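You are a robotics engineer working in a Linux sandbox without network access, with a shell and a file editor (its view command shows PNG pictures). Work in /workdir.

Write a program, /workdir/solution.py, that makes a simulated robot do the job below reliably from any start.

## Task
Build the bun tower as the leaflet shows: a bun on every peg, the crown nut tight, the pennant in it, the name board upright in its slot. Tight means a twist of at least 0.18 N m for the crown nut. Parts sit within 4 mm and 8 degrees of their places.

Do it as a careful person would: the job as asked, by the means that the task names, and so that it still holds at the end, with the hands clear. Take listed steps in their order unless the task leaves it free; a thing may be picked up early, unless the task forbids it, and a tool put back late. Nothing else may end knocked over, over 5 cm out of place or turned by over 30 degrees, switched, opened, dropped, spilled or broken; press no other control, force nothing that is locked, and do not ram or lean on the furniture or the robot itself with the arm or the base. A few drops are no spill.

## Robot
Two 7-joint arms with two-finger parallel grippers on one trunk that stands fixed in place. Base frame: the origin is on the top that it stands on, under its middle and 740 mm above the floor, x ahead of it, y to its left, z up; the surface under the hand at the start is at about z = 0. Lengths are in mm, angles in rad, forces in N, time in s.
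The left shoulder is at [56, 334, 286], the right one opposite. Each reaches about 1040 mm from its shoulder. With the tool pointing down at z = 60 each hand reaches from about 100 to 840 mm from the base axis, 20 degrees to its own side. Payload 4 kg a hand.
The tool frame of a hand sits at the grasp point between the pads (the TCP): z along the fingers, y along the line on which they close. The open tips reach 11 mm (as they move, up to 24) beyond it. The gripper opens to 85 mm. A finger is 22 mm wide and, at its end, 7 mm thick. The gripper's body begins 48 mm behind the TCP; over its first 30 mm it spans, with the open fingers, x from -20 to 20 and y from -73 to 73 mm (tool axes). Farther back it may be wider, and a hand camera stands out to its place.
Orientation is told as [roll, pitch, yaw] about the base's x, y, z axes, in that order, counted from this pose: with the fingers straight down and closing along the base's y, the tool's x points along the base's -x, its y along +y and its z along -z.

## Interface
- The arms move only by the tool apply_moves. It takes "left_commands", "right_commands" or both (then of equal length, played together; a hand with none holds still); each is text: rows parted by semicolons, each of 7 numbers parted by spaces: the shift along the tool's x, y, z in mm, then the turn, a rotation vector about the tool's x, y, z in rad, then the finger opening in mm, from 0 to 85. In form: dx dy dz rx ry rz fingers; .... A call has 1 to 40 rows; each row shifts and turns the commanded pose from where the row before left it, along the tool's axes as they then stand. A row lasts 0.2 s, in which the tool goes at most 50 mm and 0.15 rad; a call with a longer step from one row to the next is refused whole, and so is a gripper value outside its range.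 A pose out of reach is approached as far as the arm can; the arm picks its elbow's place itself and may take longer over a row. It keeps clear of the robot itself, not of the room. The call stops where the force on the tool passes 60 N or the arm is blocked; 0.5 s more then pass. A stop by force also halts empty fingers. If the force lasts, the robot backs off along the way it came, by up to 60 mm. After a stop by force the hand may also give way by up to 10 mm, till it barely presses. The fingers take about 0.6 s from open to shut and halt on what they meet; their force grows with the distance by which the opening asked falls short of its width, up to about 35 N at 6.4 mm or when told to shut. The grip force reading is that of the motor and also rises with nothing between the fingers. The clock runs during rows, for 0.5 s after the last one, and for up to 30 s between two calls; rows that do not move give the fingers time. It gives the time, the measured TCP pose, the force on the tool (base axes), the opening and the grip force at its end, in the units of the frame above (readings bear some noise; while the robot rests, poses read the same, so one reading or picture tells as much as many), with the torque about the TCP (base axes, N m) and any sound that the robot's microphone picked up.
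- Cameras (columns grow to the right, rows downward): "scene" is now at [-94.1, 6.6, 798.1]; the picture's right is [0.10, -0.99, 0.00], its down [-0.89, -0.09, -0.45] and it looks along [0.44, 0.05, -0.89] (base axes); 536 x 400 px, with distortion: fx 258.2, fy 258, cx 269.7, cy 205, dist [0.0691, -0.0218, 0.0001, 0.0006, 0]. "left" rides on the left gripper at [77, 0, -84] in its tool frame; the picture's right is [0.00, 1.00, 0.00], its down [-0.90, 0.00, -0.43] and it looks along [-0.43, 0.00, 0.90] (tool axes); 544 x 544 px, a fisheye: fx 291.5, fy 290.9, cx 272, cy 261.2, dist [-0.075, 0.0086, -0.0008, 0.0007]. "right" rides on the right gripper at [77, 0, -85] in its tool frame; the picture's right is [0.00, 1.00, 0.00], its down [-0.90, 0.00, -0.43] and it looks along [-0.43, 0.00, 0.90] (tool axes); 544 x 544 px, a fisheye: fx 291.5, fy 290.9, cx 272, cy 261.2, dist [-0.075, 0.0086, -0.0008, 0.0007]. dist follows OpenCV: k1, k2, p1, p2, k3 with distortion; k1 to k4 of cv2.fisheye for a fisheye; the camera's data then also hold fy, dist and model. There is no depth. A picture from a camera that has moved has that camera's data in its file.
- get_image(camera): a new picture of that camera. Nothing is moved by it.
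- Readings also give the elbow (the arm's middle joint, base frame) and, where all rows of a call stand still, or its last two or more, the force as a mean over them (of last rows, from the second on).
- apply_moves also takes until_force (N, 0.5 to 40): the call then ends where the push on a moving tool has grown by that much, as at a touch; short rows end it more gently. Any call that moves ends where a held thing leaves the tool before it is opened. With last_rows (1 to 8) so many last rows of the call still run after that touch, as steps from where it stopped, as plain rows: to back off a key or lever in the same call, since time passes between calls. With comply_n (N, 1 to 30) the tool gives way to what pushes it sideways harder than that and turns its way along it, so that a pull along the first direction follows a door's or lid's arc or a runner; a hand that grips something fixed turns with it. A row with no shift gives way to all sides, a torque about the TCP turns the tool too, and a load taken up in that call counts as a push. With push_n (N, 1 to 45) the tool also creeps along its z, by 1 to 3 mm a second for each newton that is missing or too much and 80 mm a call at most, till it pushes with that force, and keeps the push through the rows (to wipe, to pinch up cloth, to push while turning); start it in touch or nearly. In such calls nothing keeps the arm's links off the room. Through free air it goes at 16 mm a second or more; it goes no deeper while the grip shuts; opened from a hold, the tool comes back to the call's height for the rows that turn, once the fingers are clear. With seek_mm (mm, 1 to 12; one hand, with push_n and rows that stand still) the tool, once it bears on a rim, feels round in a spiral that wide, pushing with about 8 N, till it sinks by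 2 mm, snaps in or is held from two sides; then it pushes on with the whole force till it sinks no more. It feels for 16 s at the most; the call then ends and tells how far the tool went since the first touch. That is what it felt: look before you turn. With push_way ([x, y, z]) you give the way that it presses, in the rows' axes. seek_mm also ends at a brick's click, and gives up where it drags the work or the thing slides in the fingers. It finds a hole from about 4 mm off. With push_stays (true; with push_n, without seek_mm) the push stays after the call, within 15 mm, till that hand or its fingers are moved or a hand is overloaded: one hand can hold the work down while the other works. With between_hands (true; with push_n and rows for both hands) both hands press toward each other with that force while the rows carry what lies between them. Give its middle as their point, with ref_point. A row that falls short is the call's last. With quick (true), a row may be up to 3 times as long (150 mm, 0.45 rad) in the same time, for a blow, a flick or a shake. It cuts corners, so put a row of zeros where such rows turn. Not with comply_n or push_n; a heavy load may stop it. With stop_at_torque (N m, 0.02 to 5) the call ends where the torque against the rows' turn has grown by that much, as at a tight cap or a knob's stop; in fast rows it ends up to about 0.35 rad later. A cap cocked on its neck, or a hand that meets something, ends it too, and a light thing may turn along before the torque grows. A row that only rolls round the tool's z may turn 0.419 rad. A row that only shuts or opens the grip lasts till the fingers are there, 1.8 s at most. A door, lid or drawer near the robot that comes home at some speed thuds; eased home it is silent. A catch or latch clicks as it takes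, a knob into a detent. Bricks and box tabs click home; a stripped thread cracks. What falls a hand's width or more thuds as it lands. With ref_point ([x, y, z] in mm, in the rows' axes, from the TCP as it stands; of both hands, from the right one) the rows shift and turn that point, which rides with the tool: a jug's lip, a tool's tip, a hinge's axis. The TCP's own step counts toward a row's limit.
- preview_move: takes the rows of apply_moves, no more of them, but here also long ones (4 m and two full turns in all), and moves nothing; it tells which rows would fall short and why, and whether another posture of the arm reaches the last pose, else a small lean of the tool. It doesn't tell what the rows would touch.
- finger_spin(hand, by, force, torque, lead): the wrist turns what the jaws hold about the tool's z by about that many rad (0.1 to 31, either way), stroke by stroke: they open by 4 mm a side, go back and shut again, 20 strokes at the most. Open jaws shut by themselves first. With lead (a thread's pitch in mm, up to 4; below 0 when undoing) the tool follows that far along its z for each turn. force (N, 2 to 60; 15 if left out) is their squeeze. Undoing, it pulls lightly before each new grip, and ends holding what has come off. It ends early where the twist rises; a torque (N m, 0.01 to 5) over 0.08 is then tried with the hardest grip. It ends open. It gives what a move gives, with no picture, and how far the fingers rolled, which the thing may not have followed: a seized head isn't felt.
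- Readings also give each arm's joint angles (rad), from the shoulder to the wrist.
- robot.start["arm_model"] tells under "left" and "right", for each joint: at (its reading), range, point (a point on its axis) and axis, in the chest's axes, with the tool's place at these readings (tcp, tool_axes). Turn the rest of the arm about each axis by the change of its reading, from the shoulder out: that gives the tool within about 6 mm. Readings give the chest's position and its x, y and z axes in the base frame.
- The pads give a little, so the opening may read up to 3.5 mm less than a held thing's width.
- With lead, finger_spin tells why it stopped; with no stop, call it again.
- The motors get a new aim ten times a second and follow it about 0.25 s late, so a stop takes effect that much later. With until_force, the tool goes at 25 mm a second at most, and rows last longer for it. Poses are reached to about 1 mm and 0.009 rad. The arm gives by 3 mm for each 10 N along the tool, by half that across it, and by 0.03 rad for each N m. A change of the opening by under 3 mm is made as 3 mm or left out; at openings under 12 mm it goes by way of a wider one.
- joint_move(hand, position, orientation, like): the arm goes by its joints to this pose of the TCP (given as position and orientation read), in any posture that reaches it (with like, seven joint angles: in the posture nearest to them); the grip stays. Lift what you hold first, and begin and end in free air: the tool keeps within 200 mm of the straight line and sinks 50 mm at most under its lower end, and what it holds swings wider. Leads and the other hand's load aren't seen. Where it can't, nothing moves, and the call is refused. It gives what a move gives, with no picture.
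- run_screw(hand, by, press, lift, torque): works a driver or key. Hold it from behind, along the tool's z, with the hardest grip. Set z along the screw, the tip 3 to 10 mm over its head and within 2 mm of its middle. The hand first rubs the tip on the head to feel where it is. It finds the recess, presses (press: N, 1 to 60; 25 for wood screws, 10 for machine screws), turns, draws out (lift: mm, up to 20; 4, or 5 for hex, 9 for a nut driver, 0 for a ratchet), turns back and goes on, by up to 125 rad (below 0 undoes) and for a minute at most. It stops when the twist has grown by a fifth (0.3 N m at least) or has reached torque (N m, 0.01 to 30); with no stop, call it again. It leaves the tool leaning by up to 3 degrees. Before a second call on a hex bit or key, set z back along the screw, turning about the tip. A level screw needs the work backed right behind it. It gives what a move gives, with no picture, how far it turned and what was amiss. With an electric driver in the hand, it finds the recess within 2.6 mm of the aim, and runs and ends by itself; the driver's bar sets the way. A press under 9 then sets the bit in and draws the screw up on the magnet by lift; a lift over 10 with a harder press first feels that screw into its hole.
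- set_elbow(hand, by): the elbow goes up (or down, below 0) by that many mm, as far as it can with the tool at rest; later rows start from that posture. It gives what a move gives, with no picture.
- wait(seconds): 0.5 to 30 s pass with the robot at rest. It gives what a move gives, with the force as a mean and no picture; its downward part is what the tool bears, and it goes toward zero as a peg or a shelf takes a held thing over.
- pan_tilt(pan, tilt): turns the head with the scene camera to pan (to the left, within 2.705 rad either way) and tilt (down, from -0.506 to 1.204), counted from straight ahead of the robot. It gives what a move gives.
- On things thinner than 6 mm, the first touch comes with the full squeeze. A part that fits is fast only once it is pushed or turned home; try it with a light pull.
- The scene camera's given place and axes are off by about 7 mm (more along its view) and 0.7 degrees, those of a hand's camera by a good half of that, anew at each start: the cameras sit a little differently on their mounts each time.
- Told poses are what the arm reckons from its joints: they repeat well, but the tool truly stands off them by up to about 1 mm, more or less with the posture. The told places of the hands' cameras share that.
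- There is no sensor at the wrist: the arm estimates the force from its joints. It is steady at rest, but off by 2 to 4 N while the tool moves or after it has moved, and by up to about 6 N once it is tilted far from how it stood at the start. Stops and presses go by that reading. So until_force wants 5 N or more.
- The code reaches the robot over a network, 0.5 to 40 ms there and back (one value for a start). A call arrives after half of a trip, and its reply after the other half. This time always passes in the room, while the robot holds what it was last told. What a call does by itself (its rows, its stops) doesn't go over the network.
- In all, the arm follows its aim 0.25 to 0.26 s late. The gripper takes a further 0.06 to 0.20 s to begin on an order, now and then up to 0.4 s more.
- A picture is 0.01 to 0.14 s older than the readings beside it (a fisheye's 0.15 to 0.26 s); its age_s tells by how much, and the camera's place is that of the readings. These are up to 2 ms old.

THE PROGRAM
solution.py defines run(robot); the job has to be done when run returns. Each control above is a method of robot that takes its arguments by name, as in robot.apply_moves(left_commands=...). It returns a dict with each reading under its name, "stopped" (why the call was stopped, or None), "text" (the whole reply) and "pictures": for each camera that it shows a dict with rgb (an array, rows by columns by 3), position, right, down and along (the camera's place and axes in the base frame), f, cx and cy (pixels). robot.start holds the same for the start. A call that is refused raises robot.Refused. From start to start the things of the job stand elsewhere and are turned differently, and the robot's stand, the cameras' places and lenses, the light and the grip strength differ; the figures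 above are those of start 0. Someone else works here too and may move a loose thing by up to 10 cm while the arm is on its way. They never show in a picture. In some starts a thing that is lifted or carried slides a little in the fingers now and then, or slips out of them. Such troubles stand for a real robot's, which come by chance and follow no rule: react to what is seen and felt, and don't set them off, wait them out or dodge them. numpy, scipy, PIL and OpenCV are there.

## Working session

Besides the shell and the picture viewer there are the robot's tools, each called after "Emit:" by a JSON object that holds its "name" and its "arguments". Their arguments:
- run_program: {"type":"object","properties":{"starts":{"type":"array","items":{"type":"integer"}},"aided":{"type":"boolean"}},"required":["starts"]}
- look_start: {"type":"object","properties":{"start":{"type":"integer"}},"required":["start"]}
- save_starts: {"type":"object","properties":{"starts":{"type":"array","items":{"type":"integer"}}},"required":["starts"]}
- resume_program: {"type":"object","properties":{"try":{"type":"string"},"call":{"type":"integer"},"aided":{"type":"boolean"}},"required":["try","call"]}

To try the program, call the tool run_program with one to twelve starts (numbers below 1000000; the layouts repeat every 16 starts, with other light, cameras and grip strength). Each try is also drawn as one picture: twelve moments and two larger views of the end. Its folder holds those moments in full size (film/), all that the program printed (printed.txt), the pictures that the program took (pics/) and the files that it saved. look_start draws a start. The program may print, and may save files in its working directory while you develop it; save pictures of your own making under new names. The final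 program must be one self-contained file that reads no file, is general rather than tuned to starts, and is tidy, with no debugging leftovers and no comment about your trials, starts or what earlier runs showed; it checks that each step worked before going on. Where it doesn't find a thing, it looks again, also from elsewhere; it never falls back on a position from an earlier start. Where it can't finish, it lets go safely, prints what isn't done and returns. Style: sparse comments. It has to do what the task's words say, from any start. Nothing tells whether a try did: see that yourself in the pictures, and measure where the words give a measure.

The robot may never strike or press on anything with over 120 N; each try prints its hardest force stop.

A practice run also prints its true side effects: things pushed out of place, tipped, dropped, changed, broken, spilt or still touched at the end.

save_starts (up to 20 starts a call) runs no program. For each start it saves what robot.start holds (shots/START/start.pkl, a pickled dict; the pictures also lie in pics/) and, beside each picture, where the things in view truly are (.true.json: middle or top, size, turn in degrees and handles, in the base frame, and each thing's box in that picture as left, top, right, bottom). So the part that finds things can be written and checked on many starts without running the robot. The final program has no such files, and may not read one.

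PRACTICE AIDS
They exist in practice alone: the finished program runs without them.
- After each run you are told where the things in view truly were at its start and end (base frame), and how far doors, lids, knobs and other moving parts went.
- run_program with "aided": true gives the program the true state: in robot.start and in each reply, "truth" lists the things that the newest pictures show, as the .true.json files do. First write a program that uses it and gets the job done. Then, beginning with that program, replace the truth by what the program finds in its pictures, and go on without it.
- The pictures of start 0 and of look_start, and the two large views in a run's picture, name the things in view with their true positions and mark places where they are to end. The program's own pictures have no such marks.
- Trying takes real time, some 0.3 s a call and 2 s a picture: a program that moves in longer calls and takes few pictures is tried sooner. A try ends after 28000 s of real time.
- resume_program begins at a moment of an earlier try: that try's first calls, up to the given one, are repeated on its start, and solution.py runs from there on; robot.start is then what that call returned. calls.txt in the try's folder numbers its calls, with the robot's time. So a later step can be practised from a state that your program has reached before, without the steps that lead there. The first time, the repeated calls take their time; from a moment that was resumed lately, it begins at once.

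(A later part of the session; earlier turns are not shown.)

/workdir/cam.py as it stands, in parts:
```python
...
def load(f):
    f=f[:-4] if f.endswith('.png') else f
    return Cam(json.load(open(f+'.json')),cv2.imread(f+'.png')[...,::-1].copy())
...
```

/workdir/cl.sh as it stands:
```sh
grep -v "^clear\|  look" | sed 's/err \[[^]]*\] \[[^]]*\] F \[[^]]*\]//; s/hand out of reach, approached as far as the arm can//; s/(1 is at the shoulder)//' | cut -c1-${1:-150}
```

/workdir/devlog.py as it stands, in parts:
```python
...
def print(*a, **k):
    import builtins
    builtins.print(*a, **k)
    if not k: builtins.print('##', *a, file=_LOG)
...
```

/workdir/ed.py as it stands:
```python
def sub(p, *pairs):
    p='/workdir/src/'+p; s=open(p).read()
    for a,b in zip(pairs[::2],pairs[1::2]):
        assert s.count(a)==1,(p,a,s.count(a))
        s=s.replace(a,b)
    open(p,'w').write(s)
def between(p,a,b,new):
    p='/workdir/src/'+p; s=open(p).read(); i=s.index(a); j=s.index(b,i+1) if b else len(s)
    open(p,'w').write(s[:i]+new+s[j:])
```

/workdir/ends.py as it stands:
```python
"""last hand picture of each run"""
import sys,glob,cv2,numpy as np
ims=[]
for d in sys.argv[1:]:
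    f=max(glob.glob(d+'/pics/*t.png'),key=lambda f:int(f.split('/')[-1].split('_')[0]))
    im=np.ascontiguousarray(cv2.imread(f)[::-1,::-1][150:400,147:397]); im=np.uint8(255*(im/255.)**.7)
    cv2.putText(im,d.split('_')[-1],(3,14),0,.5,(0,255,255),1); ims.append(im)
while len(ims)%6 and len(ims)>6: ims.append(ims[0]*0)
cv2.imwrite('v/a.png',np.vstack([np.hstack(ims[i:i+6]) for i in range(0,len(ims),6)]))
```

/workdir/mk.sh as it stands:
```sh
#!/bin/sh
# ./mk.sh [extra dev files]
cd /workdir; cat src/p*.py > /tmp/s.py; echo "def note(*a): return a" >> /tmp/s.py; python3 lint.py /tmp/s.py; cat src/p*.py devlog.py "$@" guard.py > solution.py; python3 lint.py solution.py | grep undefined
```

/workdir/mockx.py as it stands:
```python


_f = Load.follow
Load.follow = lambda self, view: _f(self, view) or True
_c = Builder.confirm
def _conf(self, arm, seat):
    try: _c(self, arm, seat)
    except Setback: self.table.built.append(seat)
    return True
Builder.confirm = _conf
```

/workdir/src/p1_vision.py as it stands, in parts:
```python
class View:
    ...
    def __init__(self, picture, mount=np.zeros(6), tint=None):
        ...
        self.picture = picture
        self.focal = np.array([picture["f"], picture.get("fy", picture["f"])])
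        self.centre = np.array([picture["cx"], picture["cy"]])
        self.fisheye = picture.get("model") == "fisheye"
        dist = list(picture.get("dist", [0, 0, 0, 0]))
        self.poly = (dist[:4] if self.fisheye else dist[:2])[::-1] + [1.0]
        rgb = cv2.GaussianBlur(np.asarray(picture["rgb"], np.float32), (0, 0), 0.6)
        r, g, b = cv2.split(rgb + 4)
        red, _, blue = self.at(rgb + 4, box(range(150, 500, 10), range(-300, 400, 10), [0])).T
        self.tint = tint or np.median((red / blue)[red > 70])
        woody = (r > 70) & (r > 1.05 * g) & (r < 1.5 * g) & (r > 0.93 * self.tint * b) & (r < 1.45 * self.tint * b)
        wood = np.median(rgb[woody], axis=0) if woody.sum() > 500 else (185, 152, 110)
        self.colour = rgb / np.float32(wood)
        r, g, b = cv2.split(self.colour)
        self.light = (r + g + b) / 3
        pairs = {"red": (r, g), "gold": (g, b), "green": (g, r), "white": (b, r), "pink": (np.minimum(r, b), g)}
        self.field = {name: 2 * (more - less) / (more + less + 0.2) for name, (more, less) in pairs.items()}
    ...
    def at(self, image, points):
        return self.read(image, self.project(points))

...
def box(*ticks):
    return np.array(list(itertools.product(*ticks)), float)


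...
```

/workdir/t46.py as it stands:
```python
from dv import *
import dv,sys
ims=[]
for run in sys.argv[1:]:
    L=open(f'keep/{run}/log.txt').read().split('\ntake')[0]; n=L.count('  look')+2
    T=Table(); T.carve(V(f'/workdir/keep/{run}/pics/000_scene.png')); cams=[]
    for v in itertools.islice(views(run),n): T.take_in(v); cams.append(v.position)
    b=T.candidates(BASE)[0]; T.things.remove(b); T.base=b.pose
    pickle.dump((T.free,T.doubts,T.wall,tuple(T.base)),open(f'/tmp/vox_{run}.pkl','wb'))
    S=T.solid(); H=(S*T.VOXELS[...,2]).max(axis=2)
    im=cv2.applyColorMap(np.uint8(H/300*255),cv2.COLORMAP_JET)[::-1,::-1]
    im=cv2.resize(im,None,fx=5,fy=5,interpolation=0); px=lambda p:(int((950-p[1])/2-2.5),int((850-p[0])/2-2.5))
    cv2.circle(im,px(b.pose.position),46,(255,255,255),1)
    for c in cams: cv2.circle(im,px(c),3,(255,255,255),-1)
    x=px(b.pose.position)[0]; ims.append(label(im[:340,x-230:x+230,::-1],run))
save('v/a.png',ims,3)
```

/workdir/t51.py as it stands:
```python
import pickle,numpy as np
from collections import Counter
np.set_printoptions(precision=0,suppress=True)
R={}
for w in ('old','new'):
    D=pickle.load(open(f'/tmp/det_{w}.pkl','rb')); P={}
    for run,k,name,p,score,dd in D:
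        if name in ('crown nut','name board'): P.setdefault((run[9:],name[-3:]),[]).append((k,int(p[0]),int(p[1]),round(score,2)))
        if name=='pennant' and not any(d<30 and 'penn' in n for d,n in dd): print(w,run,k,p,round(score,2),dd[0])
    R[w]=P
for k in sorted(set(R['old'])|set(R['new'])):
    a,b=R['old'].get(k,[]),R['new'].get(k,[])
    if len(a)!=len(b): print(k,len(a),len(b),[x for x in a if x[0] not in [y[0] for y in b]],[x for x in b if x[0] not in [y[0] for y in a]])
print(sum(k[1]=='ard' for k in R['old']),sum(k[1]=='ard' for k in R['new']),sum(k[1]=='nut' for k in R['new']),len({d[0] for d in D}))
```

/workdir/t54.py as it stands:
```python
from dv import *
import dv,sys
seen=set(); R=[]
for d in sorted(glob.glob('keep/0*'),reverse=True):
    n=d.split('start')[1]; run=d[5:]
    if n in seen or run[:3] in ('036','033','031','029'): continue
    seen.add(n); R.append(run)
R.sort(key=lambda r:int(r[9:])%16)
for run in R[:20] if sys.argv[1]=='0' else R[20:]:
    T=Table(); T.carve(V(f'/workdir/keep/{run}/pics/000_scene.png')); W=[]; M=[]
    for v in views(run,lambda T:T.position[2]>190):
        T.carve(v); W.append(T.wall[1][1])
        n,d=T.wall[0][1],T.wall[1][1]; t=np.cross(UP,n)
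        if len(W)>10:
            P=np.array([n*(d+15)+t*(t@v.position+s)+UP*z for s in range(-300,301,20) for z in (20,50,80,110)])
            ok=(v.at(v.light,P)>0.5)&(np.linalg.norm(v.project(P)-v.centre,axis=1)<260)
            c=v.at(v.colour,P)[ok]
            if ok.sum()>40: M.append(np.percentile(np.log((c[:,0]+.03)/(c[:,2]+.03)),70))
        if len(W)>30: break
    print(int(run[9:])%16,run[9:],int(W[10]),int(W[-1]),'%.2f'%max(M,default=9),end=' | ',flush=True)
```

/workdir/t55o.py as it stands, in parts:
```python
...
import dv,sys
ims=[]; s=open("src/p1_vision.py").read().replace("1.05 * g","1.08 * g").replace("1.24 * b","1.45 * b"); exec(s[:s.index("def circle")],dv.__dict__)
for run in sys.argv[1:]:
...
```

```bash
cd /workdir && python3 - <<'E'
from ed import *
sub('p1_vision.py','self.at(rgb + 4, box(range(150, 500, 10), range(-300, 400, 10), [0])).T','self.at(rgb, box(range(150, 500, 10), range(-300, 400, 10), [0])).T + 4')
E
cat >> t51.py <<'E'
for w in ('old','new'):
    D=pickle.load(open(f'/tmp/det_{w}.pkl','rb')); C=Counter()
    for run,k,name,p,score,dd in D: C[name[:5],any(d<30 and name[:4].strip() in n for d,n in dd)]+=1
    print(w,sorted((*k,v) for k,v in C.items()))
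E
python3 t51.py | cut -c1-260
```

```text
old 035_start73 0 [  426. -1027.     7.] 0.52 (np.float64(356.00310374563634), 'small tower tier')
old 034_start101 0 [  367. -1011.     7.] 0.65 (np.float64(402.50646849465795), 'small tower tier')
old 032_start85 0 [  446. -1007.     7.] 0.42 (np.float64(397.52881745336293), 'small tower tier')
old 032_start67 0 [ 412. -781.    7.] 0.48 (np.float64(386.74814070453607), 'small tower tier')
old 027_start69 0 [ 455. -997.    7.] 0.52 (np.float64(388.24135276337256), 'small tower tier')
new 035_start73 0 [  426. -1027.     7.] 0.52 (np.float64(356.0092605612789), 'small tower tier')
new 034_start101 0 [  367. -1011.     7.] 0.67 (np.float64(402.02720127147023), 'small tower tier')
new 032_start67 0 [ 412. -781.    7.] 0.48 (np.float64(386.70536836187256), 'small tower tier')
new 027_start69 0 [ 455. -997.    7.] 0.5 (np.float64(388.1711832931249), 'small tower tier')
new 026_start53 0 [  370. -1010.     7.] 0.67 (np.float64(401.34899114982727), 'small tower tier')
new 025_start24 35 [ 461. -302.    7.] 0.42 (np.float64(33.30993350875943), 'pennant')
new 024_start41 36 [  451. -1026.     7.] 0.54 (np.float64(353.2991821832718), 'small tower tier')
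('26', 'ard') 3 2 [(10, 455, -277, 0.94)] []
('47', 'ard') 1 2 [] [(0, 250, -748, 0.96)]
('49', 'ard') 0 1 [] [(35, 418, -413, 0.71)]
('50', 'nut') 4 5 [] [(34, 150, -428, 0.81)]
('52', 'nut') 4 3 [(34, 139, -453, 0.79)] []
('54', 'nut') 4 9 [] [(0, 290, -253, 0.96), (27, 291, -252, 0.8), (30, 290, -252, 0.79), (41, 290, -253, 0.91), (43, 291, -253, 0.78)]
('57', 'ard') 4 3 [(0, 377, -463, 0.8)] []
('58', 'ard') 3 4 [] [(9, 456, -277, 0.94)]
('63', 'ard') 1 2 [] [(0, 251, -747, 0.92)]
('74', 'ard') 2 3 [] [(10, 458, -276, 0.95)]
28 29 39 40
old [('base', True, 233), ('bun', False, 7), ('bun', True, 3824), ('crown', False, 153), ('name ', False, 55), ('penna', False, 5), ('penna', True, 184), ('small', False, 1), ('small', True, 199), ('wide ', True, 280)]
new [('base', True, 232), ('bun', False, 9), ('bun', True, 3825), ('crown', False, 158), ('name ', False, 58), ('penna', False, 7), ('penna', True, 184), ('small', False, 3), ('small', True, 199), ('wide ', True, 280)]
```

```bash
cd /workdir && sed -n 1,26p src/p1_vision.py && python3 - <<'E'
import pickle,numpy as np
np.set_printoptions(precision=0,suppress=True)
for w in ('old','new'):
    for run,k,name,p,score,dd in pickle.load(open(f'/tmp/det_{w}.pkl','rb')):
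        if name in('small tier','bun') and not any(d<30 and name[:4].strip() in n for d,n in dd): print(w,run,k,name,p,round(score,2),int(dd[0][0]),dd[0][1])
E
python3 t46.py 036_start54 036_start73 036_start64 032_start79 032_start85 023_start29
```

```text
class View:
    """One picture with its camera; colours are scaled so that the table's wood reads (1, 1, 1).

    tint: the wood's red over its blue in this camera; if not given, it is read off the table before the robot."""

    def __init__(self, picture, mount=np.zeros(6), tint=None):
        axes = np.array([picture[k] for k in ("right", "down", "along")], float).T
        self.told = np.array(picture["position"], float), Rotation.from_matrix(axes).as_matrix()
        position, axes = self.told
        self.position, self.axes = position + axes @ mount[:3], axes @ turned(mount[3:] / 1000)
        self.picture = picture
        self.focal = np.array([picture["f"], picture.get("fy", picture["f"])])
        self.centre = np.array([picture["cx"], picture["cy"]])
        self.fisheye = picture.get("model") == "fisheye"
        dist = list(picture.get("dist", [0, 0, 0, 0]))
        self.poly = (dist[:4] if self.fisheye else dist[:2])[::-1] + [1.0]
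        rgb = cv2.GaussianBlur(np.asarray(picture["rgb"], np.float32), (0, 0), 0.6)
        r, g, b = cv2.split(rgb + 4)
        red, _, blue = self.at(rgb, box(range(150, 500, 10), range(-300, 400, 10), [0])).T + 4
        self.tint = tint or np.median((red / blue)[red > 70])
        woody = (r > 70) & (r > 1.05 * g) & (r < 1.5 * g) & (r > 0.93 * self.tint * b) & (r < 1.45 * self.tint * b)
        wood = np.median(rgb[woody], axis=0) if woody.sum() > 500 else (185, 152, 110)
        self.colour = rgb / np.float32(wood)
        r, g, b = cv2.split(self.colour)
        self.light = (r + g + b) / 3
        pairs = {"red": (r, g), "gold": (g, b), "green": (g, r), "white": (b, r), "pink": (np.minimum(r, b), g)}
old 034_start74 10 small tier [279. 764.   0.] 0.46 446 model bun
old 034_start101 26 bun [ 524. -263.    0.] 0.75 188 bun tower base
old 032_start85 26 bun [ 526. -264.    0.] 0.62 191 bun tower base
old 027_start69 26 bun [ 523. -262.    0.] 0.62 187 bun tower base
old 026_start53 34 bun [ 423. -998.    0.] 0.83 387 small tower tier
old 024_start37 26 bun [ 524. -264.    0.] 0.58 188 bun tower base
old 024_start17 34 bun [ 338. -963.    0.] 0.71 400 small tower tier
old 023_start30 35 bun [  235. -1117.     0.] 0.54 733 small tower tier
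new 034_start74 10 small tier [279. 764.   0.] 0.46 446 model bun
new 034_start101 26 bun [ 524. -263.    0.] 0.71 188 bun tower base
new 032_start85 26 bun [ 526. -264.    0.] 0.62 191 bun tower base
new 032_start85 35 bun [ 422. -999.    0.] 0.71 388 small tower tier
new 027_start69 9 small tier [259. 738.   0.] 0.5 648 model bun
new 027_start69 26 bun [ 523. -262.    0.] 0.62 187 bun tower base
new 026_start53 34 bun [ 423. -998.    0.] 0.83 387 small tower tier
new 025_start24 35 bun [   45. -1056.     0.] 0.62 775 small tower tier
new 024_start45 9 small tier [293. 765.   0.] 0.48 457 model bun
new 024_start37 26 bun [ 524. -264.    0.] 0.58 188 bun tower base
new 024_start17 34 bun [ 338. -963.    0.] 0.71 400 small tower tier
new 023_start30 35 bun [  235. -1117.     0.] 0.54 733 small tower tier
```

View /workdir/v/a.png

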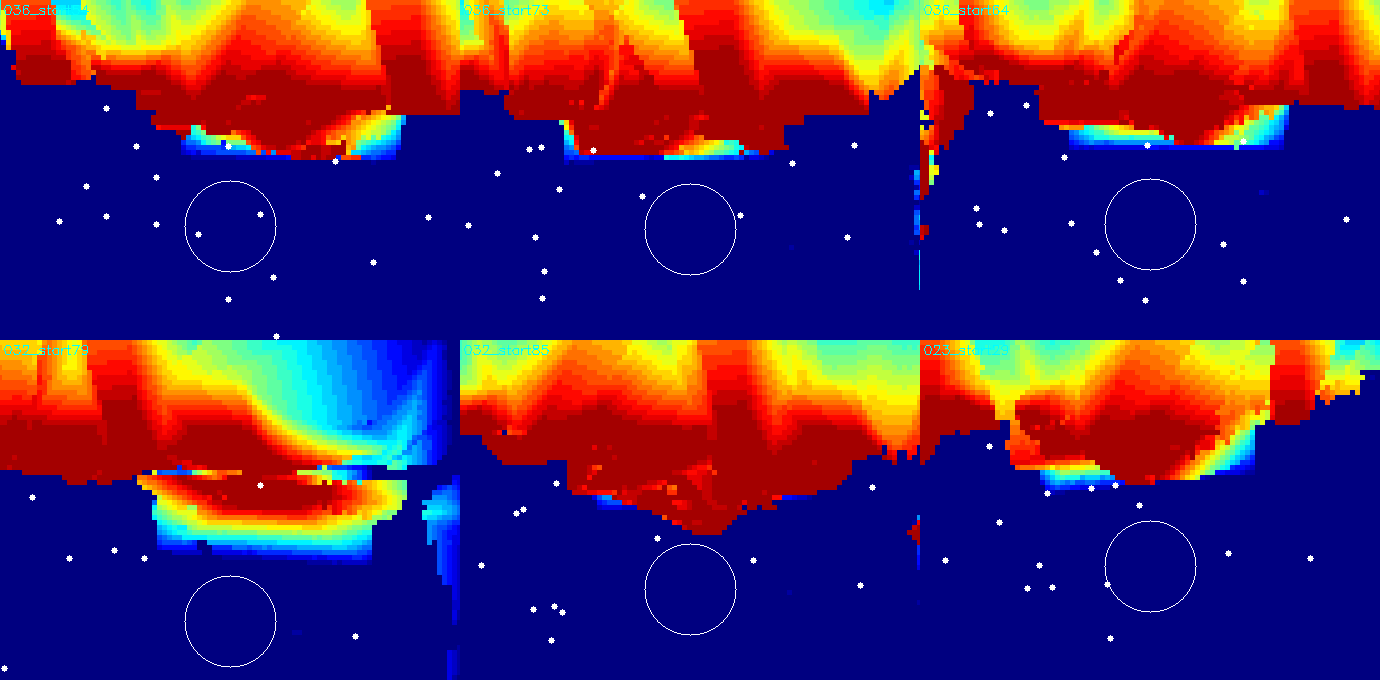

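```bash
cd /workdir && python3 - <<'E'
from ed import *
sub('p1_vision.py','''        woody = (r > 70) & (r > 1.05 * g) & (r < 1.5 * g) & (r > 0.93 * self.tint * b) & (r < 1.45 * self.tint * b)
''','''        woody = (r > 70) & (r > 1.05 * g) & (r < 1.5 * g) & (r > min(0.93 * self.tint, 1.55) * b) & (r < 2.3 * b)
''')
E
export OMP_NUM_THREADS=1; (python3 t54.py 0 > /tmp/o.txt 2>&1 & python3 t54.py 1 > /tmp/n.txt 2>&1; wait); cat /tmp/o.txt /tmp/n.txt | tail; echo; cat guard.py devlog.py sm.sh; sed -n 1,60p mock.py | head -70
```

```text
0 64 776 783 -0.35 | 0 32 777 777 -0.43 | 1 65 750 750 -0.34 | 1 49 757 757 -0.27 | 1 33 750 750 -0.19 | 1 17 750 750 -0.34 | 2 66 787 787 -0.32 | 2 50 780 780 -0.40 | 3 83 755 755 -0.29 | 3 67 752 752 -0.31 | 3 19 755 755 -0.35 | 4 68 784 784 -0.38 | 4 52 784 784 -0.38 | 5 101 728 730 -0.30 | 5 85 736 713 -0.34 | 5 69 726 747 -0.35 | 5 53 738 738 -0.33 | 5 37 723 724 -0.35 | 5 21 733 733 -0.35 | 6 54 790 790 -0.33 | 6 70 780 780 -0.35 | 6 38 780 780 -0.37 | 7 71 748 748 -0.33 | 7 55 746 746 -0.36 | 8 24 756 756 -0.32 | 9 73 769 769 -0.32 | 9 57 754 754 -0.34 | 9 41 755 760 -0.40 | 10 74 756 756 -0.33 | 10 58 756 756 -0.38 | 10 26 755 755 -0.31 | 11 43 793 793 -0.32 | 13 45 782 782 9.00 | 13 29 781 782 -0.37 | 14 46 783 783 9.00 | 14 30 762 762 -0.37 | 15 95 690 660 -0.39 | 15 79 680 680 -0.32 | 15 63 690 660 -0.32 | 15 47 660 670 -0.24 | 


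_run2 = run
def run(robot):
    import traceback, builtins
    try: _run2(robot)
    except Exception as e:
        log(traceback.format_exc()); builtins.print('CRASH', repr(e)[:150], [f.lineno for f in traceback.extract_tb(e.__traceback__)][-3:])


import time as _time
_LOG = open('log.txt', 'w', buffering=1)
np.set_printoptions(precision=1, suppress=True, linewidth=200)
def log(*a): print(*a, file=_LOG)
_move = Arm.move
def _logged(self, *poses, **k):
    ok = _move(self, *poses, **k)
    goal = poses[-1] if poses else self.aim
    std = ('position','orientation','force','moment','finger_gap','finger_force','joint angles','elbow','mean force')
    ex = [l for l in self.reply['text'].split('\n') if not l.startswith(tuple(a+'_'+b+':' for a in('left','right') for b in std)+('chest','head','t:','left joints','right joints','truth'))]
    e = np.array(self.reply[self.name+'_elbow'])
    log(f"  {self.reply['t']:.0f}", self.name[0], goal.position, 'err', self.pose.position-goal.position, (rotation_vector(self.pose.rotation@goal.rotation.T)*1000).round().astype(int),
        'F', self.force, 'g', self.gap, 'q %.1f %.1f %.1f' % tuple(self.reply[self.name+'_joint angles'][i] for i in (2, 5, 6)), 'SEEK' if 'seek_mm' in k else '', ' | '.join(l.replace('the force on the tool changed by as much as was asked','TOUCH@').split('@')[0][:200] for l in ex))
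    return ok
Arm.move = _logged
def note(*a): log(*[np.round(x,1) if isinstance(x,np.ndarray) else x for x in a])
def print(*a, **k):
    import builtins
    builtins.print(*a, **k)
    if not k: builtins.print('##', *a, file=_LOG)
_look = Builder.look
def _lk(self, arm):
    v = _look(self, arm)
    log('  look', arm.name[0], arm.mount, ' '.join(f'{t.kind.name[:3]}({t.pose.position[0]:.1f},{t.pose.position[1]:.1f})' for t in self.table.things if t.picture is v.picture and t.kind is not BUN), sum(t.kind is BUN for t in self.table.things))
    return v
Builder.look = _lk
_run = run
def run(robot):
    import resource
    _run(robot)
    log('mem', resource.getrusage(resource.RUSAGE_SELF).ru_maxrss // 1000, 'cpu', round(_time.process_time()))
python3 sm.py "$@" | sed 's/ DROP <the [a-z]* arm stopped on i[t]*> <it fell from the fingers>/ DROP/g; s/ <no way to take it was seen>/ NOWAY/g;s/ <it is not where it was>/ NOT/g; s/ C(0.0,0.0|0.0)//g; s/ <it has to be taken another>/ OTHER/g; s/ <the fingers did not close >/ MISS/g' | cut -c1-1300
"""crash test: python3 mock.py RUN [max pictures] -- kinematics only, pictures = nearest saved one"""
import sys,os,glob,json,pickle,numpy as np,cv2,runpy,gc
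from scipy.spatial.transform import Rotation as R
run=sys.argv[1]; most=int(sys.argv[2]) if len(sys.argv)>2 else 150
F=sorted(glob.glob(f'/workdir/keep/{run}/pics/*.png')); J={f:json.load(open(f[:-4]+'.json')) for f in F}
def pic(f): return dict(J[f],rgb=cv2.imread(f)[...,::-1].copy())
D=np.diag([-1.,1,-1])
class Enough(BaseException): pass
class Robot:
    class Refused(Exception): pass
    def __init__(s):
        s.start=pickle.load(open(f'/workdir/shots/{int(run.split("start")[1])%16}/start.pkl','rb')); s.r=dict(s.start); s.n=0
        for c in s.start['pictures']:
            f=[f for f in F if f.endswith(f'000_{c}.png')]
            if f: s.start['pictures'][c]=pic(f[0])
    def pose(s,a): return np.array(s.r[a+'_position'],float),R.from_euler('xyz',s.r[a+'_orientation']).as_matrix()@D
    def apply_moves(s,**k):
        key=[n for n in k if n.endswith('_commands')][0]; a=key[:-9]; p,Q=s.pose(a); rows=k[key].split(';'); assert 0<len(rows)<=40
        for row in rows:
            v=np.array(row.split(),float); assert np.linalg.norm(v[:3])<=50 and np.linalg.norm(v[3:6])<=.15 and 0<=v[6]<=85,row
            p=p+Q@v[:3]; Q=Q@R.from_rotvec(v[3:6]).as_matrix()
        g=v[6]
        if g==0:
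            f=sys._getframe()
            while f and 'grip' not in f.f_locals: f=f.f_back
            g=f.f_locals['grip'].width if f else (0 if ' 85;' in k[key] else s.r[a+'_finger_gap'])
        s.r=dict(s.r,**{a+'_position':p,a+'_orientation':R.from_matrix(Q@D).as_euler('xyz'),a+'_finger_gap':g,a+'_joint angles':[0]*7},stopped=None,text='',t=s.r['t']+.2*len(rows)); return s.r
    def get_image(s,camera):
        s.n+=1
        if s.n>most: raise Enough
        p,Q=s.pose(camera); c=p+Q@[77,0,-84]; al=Q@[-.43,0,.9]
        f=min((f for f in F if f.endswith(camera+'.png')),key=lambda f:np.linalg.norm(c-J[f]['position'])+150*np.linalg.norm(al-J[f]['along']))
        return {'pictures':{camera:pic(f)},'text':'','stopped':None,'truth':[]}
    def set_elbow(s,**k): return s.r
    def joint_move(s,hand,position,orientation,like):
        s.r=dict(s.r,stopped=None,**{hand+'_position':position,hand+'_orientation':orientation,hand+'_joint angles':like}); return s.r
    def finger_spin(s,hand,**k):
        s.r=dict(s.r,stopped='the twist at the wrist rose',**{'fingers rolled':k['by'],hand+'_position':s.pose(hand)[0]-[0,0,7.5*np.sign(k['by'])]}); return s.r
os.makedirs('/tmp/mock',exist_ok=True); os.chdir('/tmp/mock')
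try: runpy.run_path('/workdir/solution.py')['run'](Robot())
except Enough: print('enough')
```

```bash
cd /workdir && ./mk.sh mockx.py && timeout 560 python3 mock.py 035_start64 110 | tail -5; tail -3 /tmp/mock/log.txt | cut -c1-200; ./mk.sh; wc -l solution.py
```

```text
unused globals []
long lines [] lines 1697
ROUTE 11 167 24 24 24 161 0.0 True
clear
  137 l [343.6  34.4 116.8] err [ 0.1 -0.   0. ] [0 0 0] F [0. 0. 0.] g 44.3 q 0.0 0.0 0.0  
unused globals []
long lines [] lines 1697
1737 solution.py
```

```bash
cd /workdir && grep -c . /tmp/mock/log.txt; grep "^take\|^install\|^##\|Trace" /tmp/mock/log.txt | cut -c1-70 | tail -12; grep -c look /tmp/mock/log.txt; ps aux --sort=-%cpu | head -4 | cut -c1-150; cat mockx.py
```

```text
126
take bun [385.5 154.3   0. ] left 0 -1.05 1.3 
install bun 0 [457.2  -9.4  24. ]
take bun [ 302.2 -149.1    0. ] left 0 -1.05 1.1 
install bun 1 [419.9  55.6  24. ]
take bun [491.  141.9   0. ] left 0 -1.31 1.5 
install bun 2 [343.8  35.2  24. ]
19
USER       PID %CPU %MEM    VSZ   RSS TTY      STAT START   TIME COMMAND
root      3803  0.3  0.0      0     0 ?        I    00:45   1:50 [kdamond.0]
root         1  0.3  0.3  66076 13916 ?        S<Ll Jan03   2:34 /process_api --firecracker-init --addr 0.0.0.0:2024 --max-ws-buffer-size 32768 --bloc


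_f = Load.follow
Load.follow = lambda self, view: _f(self, view) or True
_c = Builder.confirm
def _conf(self, arm, seat):
    try: _c(self, arm, seat)
    except Setback: self.table.built.append(seat)
    return True
Builder.confirm = _conf
```

```bash
cd /workdir; ./mk.sh mockx.py; time timeout 560 python3 mock.py 035_start64 110 | tail -5; tail -2 /tmp/mock/log.txt | cut -c1-200; ./mk.sh; wc -l solution.py
```

```text
unused globals []
long lines [] lines 1697
bun: it is not where it was
bun: it is not where it was
small tier: it is not where it was
The bun tower is built.
  624 r [ 148.4 -842.4  350. ] err [ 0.2 -0.1  0. ] [0 0 0] F [0. 0. 0.] g 85.0 q 0.0 0.0 0.0  
mem 323 cpu 99
unused globals []
long lines [] lines 1697
1737 solution.py
real	1m29.616s
user	1m37.788s
sys	0m1.641s
```

Emit:
{"name": "run_program", "arguments": {"starts": [72,75,76,77,78,99]}}

```text
start 72: the program ran to its end; ended at 967 s after 313 calls; force stops 0; side effects: none; picture: runs/037_start72/film.png
truly, at the start (base frame, mm): bun tower base middle [353.0, -28.0, 92.0], turned -92.0 degrees; wide tower tier middle [258.0, -252.0, 26.0], turned -156.0 degrees; small tower tier middle [482.0, -415.0, 26.0], turned 6.0 degrees; model bun middle [125.0, -52.0, 16.0], turned -6.0 degrees; model bun middle [112.0, 55.0, 16.0], turned 112.0 degrees; model bun middle [278.0, 275.0, 16.0], turned -48.0 degrees; model bun middle [131.0, 186.0, 16.0], turned -168.0 degrees; model bun middle [535.0, 176.0, 16.0], turned 170.0 degrees; model bun middle [315.0, 122.0, 16.0], turned -177.0 degrees; model bun middle [591.0, 332.0, 16.0], turned -34.0 degrees; model bun middle [467.0, 107.0, 16.0], turned 100.0 degrees; model bun middle [200.0, 100.0, 16.0], turned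 80.0 degrees; model bun middle [364.0, 194.0, 16.0], turned -125.0 degrees; model bun middle [193.0, 274.0, 16.0], turned -40.0 degrees; model bun middle [318.0, 366.0, 16.0], turned -24.0 degrees; pennant middle [434.0, -283.0, 43.0], turned -20.0 degrees
truly, at the end (base frame, mm): bun tower base middle [353.0, -29.0, 92.0], turned -92.0 degrees; wide tower tier middle [364.0, -30.0, 96.0], turned 179.0 degrees; small tower tier middle [363.0, -30.0, 148.0], turned 150.0 degrees; model bun middle [381.0, -91.0, 40.0], turned -22.0 degrees; model bun middle [401.0, 5.0, 92.0], turned 95.0 degrees; model bun middle [327.0, -65.0, 92.0], turned -5.0 degrees; model bun middle [399.0, -67.0, 92.0], turned -138.0 degrees; model bun middle [329.0, 7.0, 92.0], turned 167.0 degrees; model bun middle [428.0, -32.0, 40.0], turned -120.0 degrees; model bun middle [344.0, -64.0, 144.0], turned -168.0 degrees; model bun middle [386.0, 30.0, 40.0], turned 96.0 degrees; model bun middle [313.0, 10.0, 40.0], turned 155.0 degrees; model bun middle [311.0, -65.0, 40.0], turned 157.0 degrees; model bun middle [404.0, -30.0, 144.0], turned -143.0 degrees; model bun middle [344.0, 5.0, 144.0], turned -69.0 degrees; pennant middle [362.0, -52.0, 224.0], turned -97.0 degrees
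small tier: it is not where it was
The bun tower is built.

start 75: the program ran to its end; ended at 1145 s after 352 calls; force stops 0; side effects: none; picture: runs/037_start75/film.png
truly, at the start (base frame, mm): bun tower base middle [365.0, -80.0, 92.0], turned -96.0 degrees; wide tower tier middle [304.0, -276.0, 26.0], turned -91.0 degrees; small tower tier middle [336.0, -474.0, 26.0], turned -14.0 degrees; model bun middle [468.0, 224.0, 16.0], turned 100.0 degrees; model bun middle [400.0, 314.0, 16.0], turned -49.0 degrees; model bun middle [557.0, 400.0, 16.0], turned -89.0 degrees; model bun middle [210.0, 345.0, 16.0], turned -178.0 degrees; model bun middle [379.0, 88.0, 16.0], turned -30.0 degrees; model bun middle [282.0, 224.0, 16.0], turned -109.0 degrees; model bun middle [316.0, 298.0, 16.0], turned -143.0 degrees; model bun middle [539.0, 229.0, 16.0], turned -5.0 degrees; model bun middle [218.0, 147.0, 16.0], turned -95.0 degrees; model bun middle [243.0, 74.0, 16.0], turned -114.0 degrees; model bun middle [167.0, -4.0, 16.0], turned 129.0 degrees; model bun middle [336.0, 430.0, 16.0], turned -2.0 degrees; pennant middle [447.0, -329.0, 43.0], turned 0.0 degrees
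truly, at the end (base frame, mm): bun tower base middle [364.0, -80.0, 92.0], turned -96.0 degrees; wide tower tier middle [374.0, -82.0, 96.0], turned -6.0 degrees; small tower tier middle [374.0, -82.0, 148.0], turned 24.0 degrees; model bun middle [388.0, -144.0, 40.0], turned 20.0 degrees; model bun middle [406.0, -122.0, 92.0], turned -98.0 degrees; model bun middle [351.0, -114.0, 144.0], turned 145.0 degrees; model bun middle [414.0, -85.0, 144.0], turned 41.0 degrees; model bun middle [438.0, -88.0, 40.0], turned -5.0 degrees; model bun middle [413.0, -50.0, 92.0], turned -130.0 degrees; model bun middle [334.0, -114.0, 92.0], turned -167.0 degrees; model bun middle [342.0, -43.0, 92.0], turned -10.0 degrees; model bun middle [319.0, -113.0, 40.0], turned 168.0 degrees; model bun middle [401.0, -23.0, 40.0], turned -126.0 degrees; model bun middle [327.0, -39.0, 40.0], turned 77.0 degrees; model bun middle [357.0, -45.0, 144.0], turned 20.0 degrees; pennant middle [372.0, -104.0, 223.0], turned -99.0 degrees
The bun tower is built.

start 76: the program ran to its end; ended at 1468 s after 548 calls; force stops 0; side effects: tp wheel was pushed out of place; picture: runs/037_start76/film.png
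truly, at the start (base frame, mm): bun tower base middle [311.0, -62.0, 92.0], turned -92.0 degrees; wide tower tier middle [295.0, -255.0, 26.0], turned -91.0 degrees; small tower tier middle [396.0, -438.0, 26.0], turned 144.0 degrees; model bun middle [188.0, 117.0, 16.0], turned 36.0 degrees; model bun middle [329.0, 307.0, 16.0], turned -107.0 degrees; model bun middle [529.0, 259.0, 16.0], turned -12.0 degrees; model bun middle [60.0, 241.0, 16.0], turned -63.0 degrees; model bun middle [302.0, 116.0, 16.0], turned 159.0 degrees; model bun middle [247.0, 210.0, 16.0], turned -120.0 degrees; model bun middle [422.0, 182.0, 16.0], turned -19.0 degrees; model bun middle [159.0, 332.0, 16.0], turned 170.0 degrees; model bun middle [463.0, 21.0, 16.0], turned -16.0 degrees; model bun middle [491.0, 194.0, 16.0], turned -175.0 degrees; model bun middle [497.0, 393.0, 16.0], turned 135.0 degrees; model bun middle [89.0, 125.0, 16.0], turned -118.0 degrees; pennant middle [467.0, -318.0, 43.0], turned -12.0 degrees
truly, at the end (base frame, mm): bun tower base middle [311.0, -62.0, 92.0], turned -92.0 degrees; wide tower tier middle [322.0, -62.0, 96.0], turned -92.0 degrees; small tower tier middle [322.0, -62.0, 148.0], turned -92.0 degrees; model bun middle [271.0, -22.0, 40.0], turned 147.0 degrees; model bun middle [288.0, -25.0, 92.0], turned -124.0 degrees; model bun middle [358.0, -99.0, 92.0], turned -61.0 degrees; model bun middle [363.0, -63.0, 144.0], turned 41.0 degrees; model bun middle [339.0, -124.0, 40.0], turned -166.0 degrees; model bun middle [269.0, -98.0, 40.0], turned -125.0 degrees; model bun middle [304.0, -27.0, 144.0], turned -169.0 degrees; model bun middle [386.0, -65.0, 40.0], turned 114.0 degrees; model bun middle [360.0, -27.0, 92.0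], turned 170.0 degrees; model bun middle [301.0, -96.0, 144.0], turned -24.0 degrees; model bun middle [286.0, -97.0, 92.0], turned -117.0 degrees; pennant middle [320.0, -84.0, 224.0], turned -92.0 degrees; name board middle [218.0, -58.0, 30.0], turned 88.0 degrees
bun: the right arm stopped on its way
bun: it fell from the fingers
bun: the left arm stopped on its way
bun: it fell from the fingers
bun: it is not where it was
bun: the left arm stopped on its way
bun: it fell from the fingers
bun: the left arm stopped on its way
bun: it fell from the fingers
The bun tower is built.

start 77: the program ran to its end; ended at 900 s after 311 calls; force stops 0; side effects: none; picture: runs/037_start77/film.png
truly, at the start (base frame, mm): bun tower base middle [382.0, -78.0, 92.0], turned -84.0 degrees; wide tower tier middle [253.0, -343.0, 26.0], turned 92.0 degrees; small tower tier middle [482.0, -526.0, 26.0], turned -106.0 degrees; model bun middle [152.0, -129.0, 16.0], turned 36.0 degrees; model bun middle [200.0, 145.0, 16.0], turned 156.0 degrees; model bun middle [304.0, 62.0, 16.0], turned -90.0 degrees; model bun middle [405.0, 321.0, 16.0], turned 96.0 degrees; model bun middle [482.0, 82.0, 16.0], turned -177.0 degrees; model bun middle [197.0, 223.0, 16.0], turned -139.0 degrees; model bun middle [200.0, 306.0, 16.0], turned -21.0 degrees; model bun middle [462.0, 194.0, 16.0], turned -44.0 degrees; model bun middle [380.0, 96.0, 16.0], turned 135.0 degrees; model bun middle [637.0, 199.0, 16.0], turned 85.0 degrees; model bun middle [226.0, 56.0, 16.0], turned -62.0 degrees; model bun middle [292.0, 146.0, 16.0], turned 109.0 degrees; pennant middle [485.0, -376.0, 43.0], turned 34.0 degrees
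truly, at the end (base frame, mm): bun tower base middle [382.0, -78.0, 92.0], turned -84.0 degrees; wide tower tier middle [393.0, -78.0, 96.0], turned -173.0 degrees; small tower tier middle [394.0, -77.0, 148.0], turned -84.0 degrees; model bun middle [361.0, -118.0, 92.0], turned 134.0 degrees; model bun middle [457.0, -70.0, 40.0], turned -85.0 degrees; model bun middle [371.0, -45.0, 144.0], turned 88.0 degrees; model bun middle [338.0, -46.0, 40.0], turned -81.0 degrees; model bun middle [434.0, -108.0, 92.0], turned -120.0 degrees; model bun middle [377.0, -113.0, 144.0], turned -76.0 degrees; model bun middle [352.0, -46.0, 92.0], turned -98.0 degrees; model bun middle [406.0, -15.0, 40.0], turned 127.0 degrees; model bun middle [434.0, -73.0, 144.0], turned -10.0 degrees; model bun middle [345.0, -121.0, 40.0], turned -101.0 degrees; model bun middle [420.0, -136.0, 40.0], turned 71.0 degrees; pennant middle [394.0, -99.0, 224.0], turned -85.0 degrees; name board middle [289.0, -88.0, 30.0], turned 97.0 degrees
The bun tower is built.

start 78: the program ran to its end; ended at 1206 s after 443 calls; force stops 0; side effects: none; picture: runs/037_start78/film.png
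truly, at the start (base frame, mm): bun tower base middle [409.0, -69.0, 92.0], turned -93.0 degrees; wide tower tier middle [315.0, -270.0, 26.0], turned -87.0 degrees; small tower tier middle [463.0, -420.0, 26.0], turned 93.0 degrees; model bun middle [282.0, 80.0, 16.0], turned -120.0 degrees; model bun middle [37.0, 153.0, 16.0], turned -67.0 degrees; model bun middle [188.0, -138.0, 16.0], turned -51.0 degrees; model bun middle [363.0, 285.0, 16.0], turned -11.0 degrees; model bun middle [156.0, 166.0, 16.0], turned -57.0 degrees; model bun middle [453.0, 164.0, 16.0], turned -65.0 degrees; model bun middle [234.0, 214.0, 16.0], turned -178.0 degrees; model bun middle [209.0, 343.0, 16.0], turned 139.0 degrees; model bun middle [351.0, 178.0, 16.0], turned 146.0 degrees; model bun middle [610.0, 261.0, 16.0], turned 141.0 degrees; model bun middle [527.0, 282.0, 16.0], turned -126.0 degrees; model bun middle [513.0, 367.0, 16.0], turned 43.0 degrees; pennant middle [464.0, -314.0, 43.0], turned -6.0 degrees
truly, at the end (base frame, mm): bun tower base middle [409.0, -69.0, 92.0], turned -93.0 degrees; wide tower tier middle [420.0, -70.0, 96.0], turned -93.0 degrees; small tower tier middle [419.0, -70.0, 148.0], turned 148.0 degrees; model bun middle [484.0, -73.0, 40.0], turned 150.0 degrees; model bun middle [398.0, -105.0, 144.0], turned -46.0 degrees; model bun middle [369.0, -30.0, 40.0], turned -159.0 degrees; model bun middle [386.0, -32.0, 92.0], turned -15.0 degrees; model bun middle [436.0, -132.0, 40.0], turned 44.0 degrees; model bun middle [401.0, -35.0, 144.0], turned 121.0 degrees; model bun middle [366.0, -105.0, 40.0], turned 99.0 degrees; model bun middle [454.0, -108.0, 92.0], turned -32.0 degrees; model bun middle [382.0, -104.0, 92.0],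 turned 123.0 degrees; model bun middle [460.0, -72.0, 144.0], turned -2.0 degrees; pennant middle [418.0, -90.0, 225.0], turned -95.0 degrees; name board middle [316.0, -65.0, 30.0], turned 88.0 degrees; crown nut middle [419.0, -70.0, 190.0], turned 67.0 degrees
bun: it did not come up
bun: it fell from the fingers
bun: it did not come up
bun: it fell from the fingers
bun: the right arm stopped on its way
bun: it fell from the fingers
The bun tower is built.

start 99: the program ran to its end; ended at 1393 s after 493 calls; force stops 0; side effects: none; picture: runs/037_start99/film.png
truly, at the start (base frame, mm): bun tower base middle [195.0, -65.0, 92.0], turned -84.0 degrees; wide tower tier middle [271.0, -305.0, 26.0], turned -87.0 degrees; small tower tier middle [471.0, -399.0, 26.0], turned -85.0 degrees; model bun middle [61.0, 172.0, 16.0], turned -4.0 degrees; model bun middle [425.0, -105.0, 16.0], turned 31.0 degrees; model bun middle [231.0, 138.0, 16.0], turned 74.0 degrees; model bun middle [326.0, 343.0, 16.0], turned -172.0 degrees; model bun middle [400.0, 8.0, 16.0], turned -33.0 degrees; model bun middle [354.0, 118.0, 16.0], turned -15.0 degrees; model bun middle [458.0, 338.0, 16.0], turned -64.0 degrees; model bun middle [216.0, 339.0, 16.0], turned -26.0 degrees; model bun middle [489.0, 152.0, 16.0], turned 67.0 degrees; model bun middle [208.0, 227.0, 16.0], turned 179.0 degrees; model bun middle [465.0, 263.0, 16.0], turned 54.0 degrees; model bun middle [380.0, 261.0, 16.0], turned -58.0 degrees; pennant middle [437.0, -305.0, 43.0], turned -3.0 degrees
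truly, at the end (base frame, mm): bun tower base middle [195.0, -65.0, 92.0], turned -84.0 degrees; wide tower tier middle [205.0, -65.0, 96.0], turned -83.0 degrees; small tower tier middle [205.0, -64.0, 148.0], turned 36.0 degrees; model bun middle [231.0, -122.0, 40.0], turned 16.0 degrees; model bun middle [150.0, -32.0, 40.0], turned 3.0 degrees; model bun middle [269.0, -57.0, 40.0], turned 50.0 degrees; model bun middle [246.0, -96.0, 92.0], turned 56.0 degrees; model bun middle [219.0, -1.0, 40.0], turned -42.0 degrees; model bun middle [157.0, -107.0, 40.0], turned -83.0 degrees; model bun middle [245.0, -60.0, 144.0], turned -72.0 degrees; model bun middle [181.0, -33.0, 144.0], turned -13.0 degrees; model bun middle [189.0, -101.0, 144.0], turned 113.0 degrees; model bun middle [237.0, -24.0, 92.0], turned 156.0 degrees; model bun middle [174.0, -105.0, 92.0], turned 43.0 degrees; model bun middle [165.0, -33.0, 92.0], turned -108.0 degrees; pennant middle [208.0, -86.0, 224.0], turned -82.0 degrees
bun: the left arm stopped on its way
bun: it fell from the fingers
bun: it did not come up
bun: it fell from the fingers
bun: the left arm stopped on its way
bun: it fell from the fingers
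bun: it did not come up
bun: it fell from the fingers
bun: the right arm stopped on its way
The bun tower is built.
```

```bash
cd /workdir; cp -r runs/037_* keep/; sh sm.sh runs/037_*; python3 ends.py runs/037_*; ls runs/037_start76
```

```text
037_start72  | bun:l 8 . | bun:l 7 8 S . | bun:r . | bun:l . | bun:l 4 . | wid:r0.45 t-7.0 106 47 . | bun:r 6 . | bun:l CREEP CREEP . | bun:r . | bun:r-0.25 . | sma:r NOT | sma:r t5.7 48 . | bun:r-0.25 . | bun:l . | bun:l . | cro:l H(0.3,0.0,-1.0|14,-31,0|0.94) . sp205 sp202 sp200 | pen:l0.25 . | nam:l0.2 11 . C(-2.4,-1.0|0.69) <## The bun tower is built.>
037_start75  UNWIND | bun:l . | bun:l . | bun:l . | bun:r . | bun:l . | wid:r0.45 t6.8 111 111 S . | bun:r . | bun:l CREEP . | bun:r . | bun:l 7 . | sma:r t-5.4 . | bun:r-0.25 . | bun:l . | bun:l CREEP CREEP . | cro:l0.5 DOWN | cro:l . sp205 sp204 sp199 sp201 | pen:r . . | nam:l0.2 12 12 . C(-0.0,-1.3|0.49) <## The bun tower is built.>
037_start76  | bun:l . | bun:l . | bun:r . | bun:l . | bun:l0.25 . | wid:r0.45 t5.4 116 116 S 2 2 | bun:l . | bun:l -2 | bun:r . | bun:l . | sma:r t-7.1 . | bun:l0.6 8 . | bun:r0.45 <the right arm stopped on i> <it fell from the fingers> | bun:l <the left arm stopped on it> <it fell from the fingers> | bun:r-0.45 NOT | bun:l-1.25F179 DOWN-lying | bun:l-1.25F180 DOWN | bun:l 6 . | bun:l-1.25F179 DOWN <the left arm stopped on it> <it fell from the fingers> | bun:l-1.25F173 DOWN-lying | bun:l-1.25F180 DOWN <the left arm stopped on it> <it fell from the fingers> | bun:r-1.25F174 DOWN | bun:l . | cro:l H(-0.9,-0.0,-0.3|22,24,-0|0.84) . sp207 sp202 sp201 sp201 | pen:r . . | nam:r0.2 . <## The bun tower is built.>
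037_start77  | bun:l 7 . | bun:l . | bun:l . | bun:l . | bun:l . | wid:r0.45 t-1.2 . | bun:l . q5 | bun:l . | bun:l0.25 . | bun:r-0.25 . | sma:r t0.2 . | bun:l0.45 . q-4 | bun:l . | bun:r-0.25 . | cro:l . sp206 sp203 sp201 sp201 | pen:r . . | nam:r0.1 . C(-2.0,0.9|0.67) <## The bun tower is built.>
037_start78  | bun:l H(-0.2,-0.1,2.6|-0,0,0|0.87) . | bun:l . | bun:l . | bun:l . | bun:r H(-0.3,-0.3,0.5|-35,20,-0|0.77) . | wid:r0.45 t0.6 . | bun:r 7 . | bun:l . | bun:l <it did not come up> <it fell from the fingers> | bun:l . | bun:r-0.45 <it did not come up> <it fell from the fingers> | bun:l-0.25 . | sma:r H(0.5,0.1,-6.4|0,0,0|0.87) t7.2 . | bun:l-0.25 H(-0.5,-0.6,-0.1|-57,66,-1|1.0) . | bun:r <the right arm stopped on i> <it fell from the fingers> | bun:r-0.25 . | bun:l-1.25F179 DOWN | bun:l . | cro:r H(-0.3,-0.1,0.6|-1,41,-0|0.82) . sp206 sp204 sp200 sp200 | pen:r H(0.8,-0.0,-0.1|-0,0,-0|0.49) . | nam:r0.2 H(1.4,0.2,-6.9|0,-0,0|0.91) 10 10 10 10 11 11 10 10 10 10 10 10 10 10 10 10 10 10 10 10 -2 <## The bun tower is built.>
037_start99  | bun:r . | bun:l . | bun:l . | bun:l . | bun:r-0.25 . | wid:r0.45 t-0.0 . | bun:r . | bun:l <the left arm stopped on it> <it fell from the fingers> | bun:l . | bun:l0.45 <it did not come up> <it fell from the fingers> | bun:l0.45 <the left arm stopped on it> <it fell from the fingers> | bun:l . q5 | bun:r-0.25 <it did not come up> <it fell from the fingers> | bun:l . | sma:r t8.8 . | bun:l . | bun:l . | bun:r-1.25F179 <the right arm stopped on i> | bun:l-1.25F179 DOWN-lying | bun:l-1.25F179 DOWN | bun:l . | cro:r0.3 DOWN | cro:l . sp206 sp203 sp201 | pen:r H(-1.3,-0.6,0.6|-10,20,4|0.59) 2 . | nam:l0.1 . C(-1.0,0.6|0.42) <## The bun tower is built.>
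calls.txt
film
film.png
log.txt
pics
printed.txt
solution.py
```

View /workdir/v/a.png

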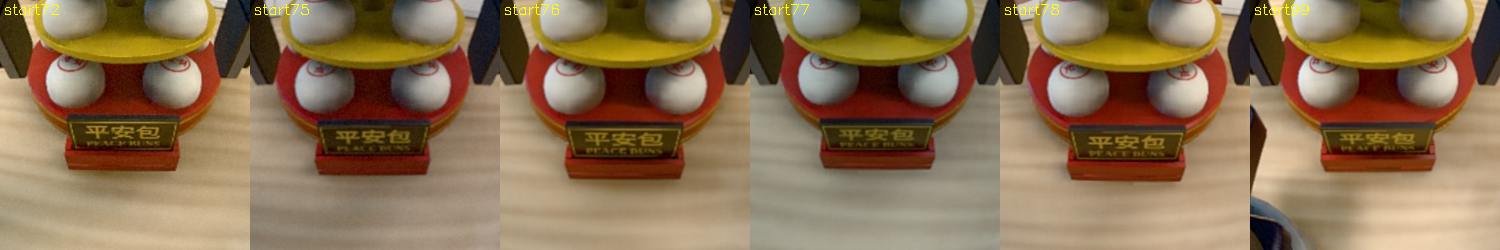

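```bash
cd /workdir; n=$(grep -n "^take bun" keep/037_start76/log.txt | sed -n 11p | cut -d: -f1); tail -n +$n keep/037_start76/log.txt | grep -v "^clear\|^  look\|^left\|^sits\|^in hand\|^tower\|^square" | awk '/take crown/{exit} {print}' | grep -v "^  [0-9].*q [-0-9. ]*$" | sh cl.sh 170 | head -70
```

```text
take bun [158.8 332.6   0. ] right 0.45 -0.26 2.5 
install bun 1 [302.9 -26.5 128. ]
  609 r [298.3 -19.2 222.8]  g 5.8 q -0.1 1.7 -1.3  heard: thud | stopped in row 9 (right hand): the held thing left the tool; the commanded pose is now the measured one
## bun: the right arm stopped on its way
## bun: it fell from the fingers
take bun [497.9 393.2   0. ] left 0 0.0 0.7 
install bun 1 [302.9 -26.5 128. ]
  660 l [302.8 -27.2 221.5]  g 0.0 q -0.2 1.2 0.1  heard: thud | stopped in row 5 (left hand): the held thing left the tool; the commanded pose is now the measured one
## bun: the left arm stopped on its way
## bun: it fell from the fingers
take bun [  165.2 -1096.3     0. ] right -0.45 -1.05 4.3 
## bun: it is not where it was
take bun [321.4 454.8   0. ] left -1.25 1.56 5.3 FALLEN 179
down [330. 130.   0.] lying
elbow 71 True [0.897, 1.077, 0.367, 2.264, 0.855, 0.892, -3.054] None
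elbow 38 True [-0.168, 0.415, -0.302, 2.168, -0.3, 0.473, 1.278] None
  747 l [334.9 143.1  27.4]  g 45.7 q -0.7 0.6 2.3  stopped in row 12 (left hand): TOUCH
elbow 63 True [-0.459, 0.995, -0.222, 1.951, -0.696, 1.082, 2.737] None
take bun [332.3 132.    0. ] left -1.25 -1.84 5.2 FALLEN 180
down [390. 220.   0.] 
take bun [381.9 199.2   0. ] left 0 -0.52 0.6 
install bun 1 [302.2 -32.3 128. ]
  858 l [302.7 -28.7 150.1]  g 43.9 q 0.7 1.0 0.5  stopped in row 8 (left hand): TOUCH
  860 l [300.9 -27.3 150.5]  g 43.9 q 0.7 0.9 0.5  stopped in row 5 (left hand): TOUCH
confirm 1.0 True
take bun [458.6 550.6   0. ] left -1.25 1.82 6.9 FALLEN 179
elbow 24 True [1.133, 0.44, 0.627, 1.646, -0.267, 1.114, -0.262] None
elbow 26 True [0.506, 0.429, 0.197, 1.59, 0.0, 1.103, -1.255] None
down [390. 130.   0.] 
elbow 62 True [0.316, 1.098, 0.237, 1.703, 0.941, 1.253, -2.719] None
elbow 107 True [-0.215, 0.707, -0.136, 2.197, -1.154, 0.829, -0.354] None
  901 l [390.2 138.   96.7]  g 0.0 q -0.1 0.8 -0.3  stopped in row 1 (left hand): the held thing left the tool; the commanded pose is now the measured one
## bun: the left arm stopped on its way
## bun: it fell from the fingers
take bun [300.4  55.7   0.1] left -1.25 -1.82 5.9 FALLEN 173
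down [360. 100.   0.] lying
elbow 123 True [-0.494, 1.168, -0.539, 2.234, -1.056, 0.73, 3.056] None
  955 l [362.3 113.   28. ]  g 44.6 q -0.5 0.6 2.7  stopped in row 11 (left hand): TOUCH
take bun [359.8  98.5   0. ] left -1.25 -1.84 5.1 FALLEN 180
down [360. 190.   0.] 
  1004 l [349.2 166.   96.7]  g 0.0 q -0.1 0.6 1.7  stopped in row 1 (left hand): the held thing left the tool; the commanded pose is now the measured one
## bun: the left arm stopped on its way
## bun: it fell from the fingers
take bun [396.2 218.7   0.1] right -1.25 1.85 5.2 FALLEN 174
down [450. 160.   0.] 
elbow 171 True [0.449, 1.103, -0.141, 1.67, -1.632, 1.07, 2.77] None
elbow 72 True [1.44, 0.974, 0.279, 1.4, 0.803, 0.918, 1.077] None
elbow 25 True [-1.283, 0.513, 0.222, 1.042, -0.103, 1.599, 1.072] None
take bun [413.5 172.2   0. ] left 0 -0.52 0.8 
install bun 2 [300.6 -96.3 128. ]
  1155 l [301.5 -96.  150.4]  g 45.7 q -0.7 1.1 0.7  stopped in row 11 (left hand): TOUCH
confirm 1.0 True
```

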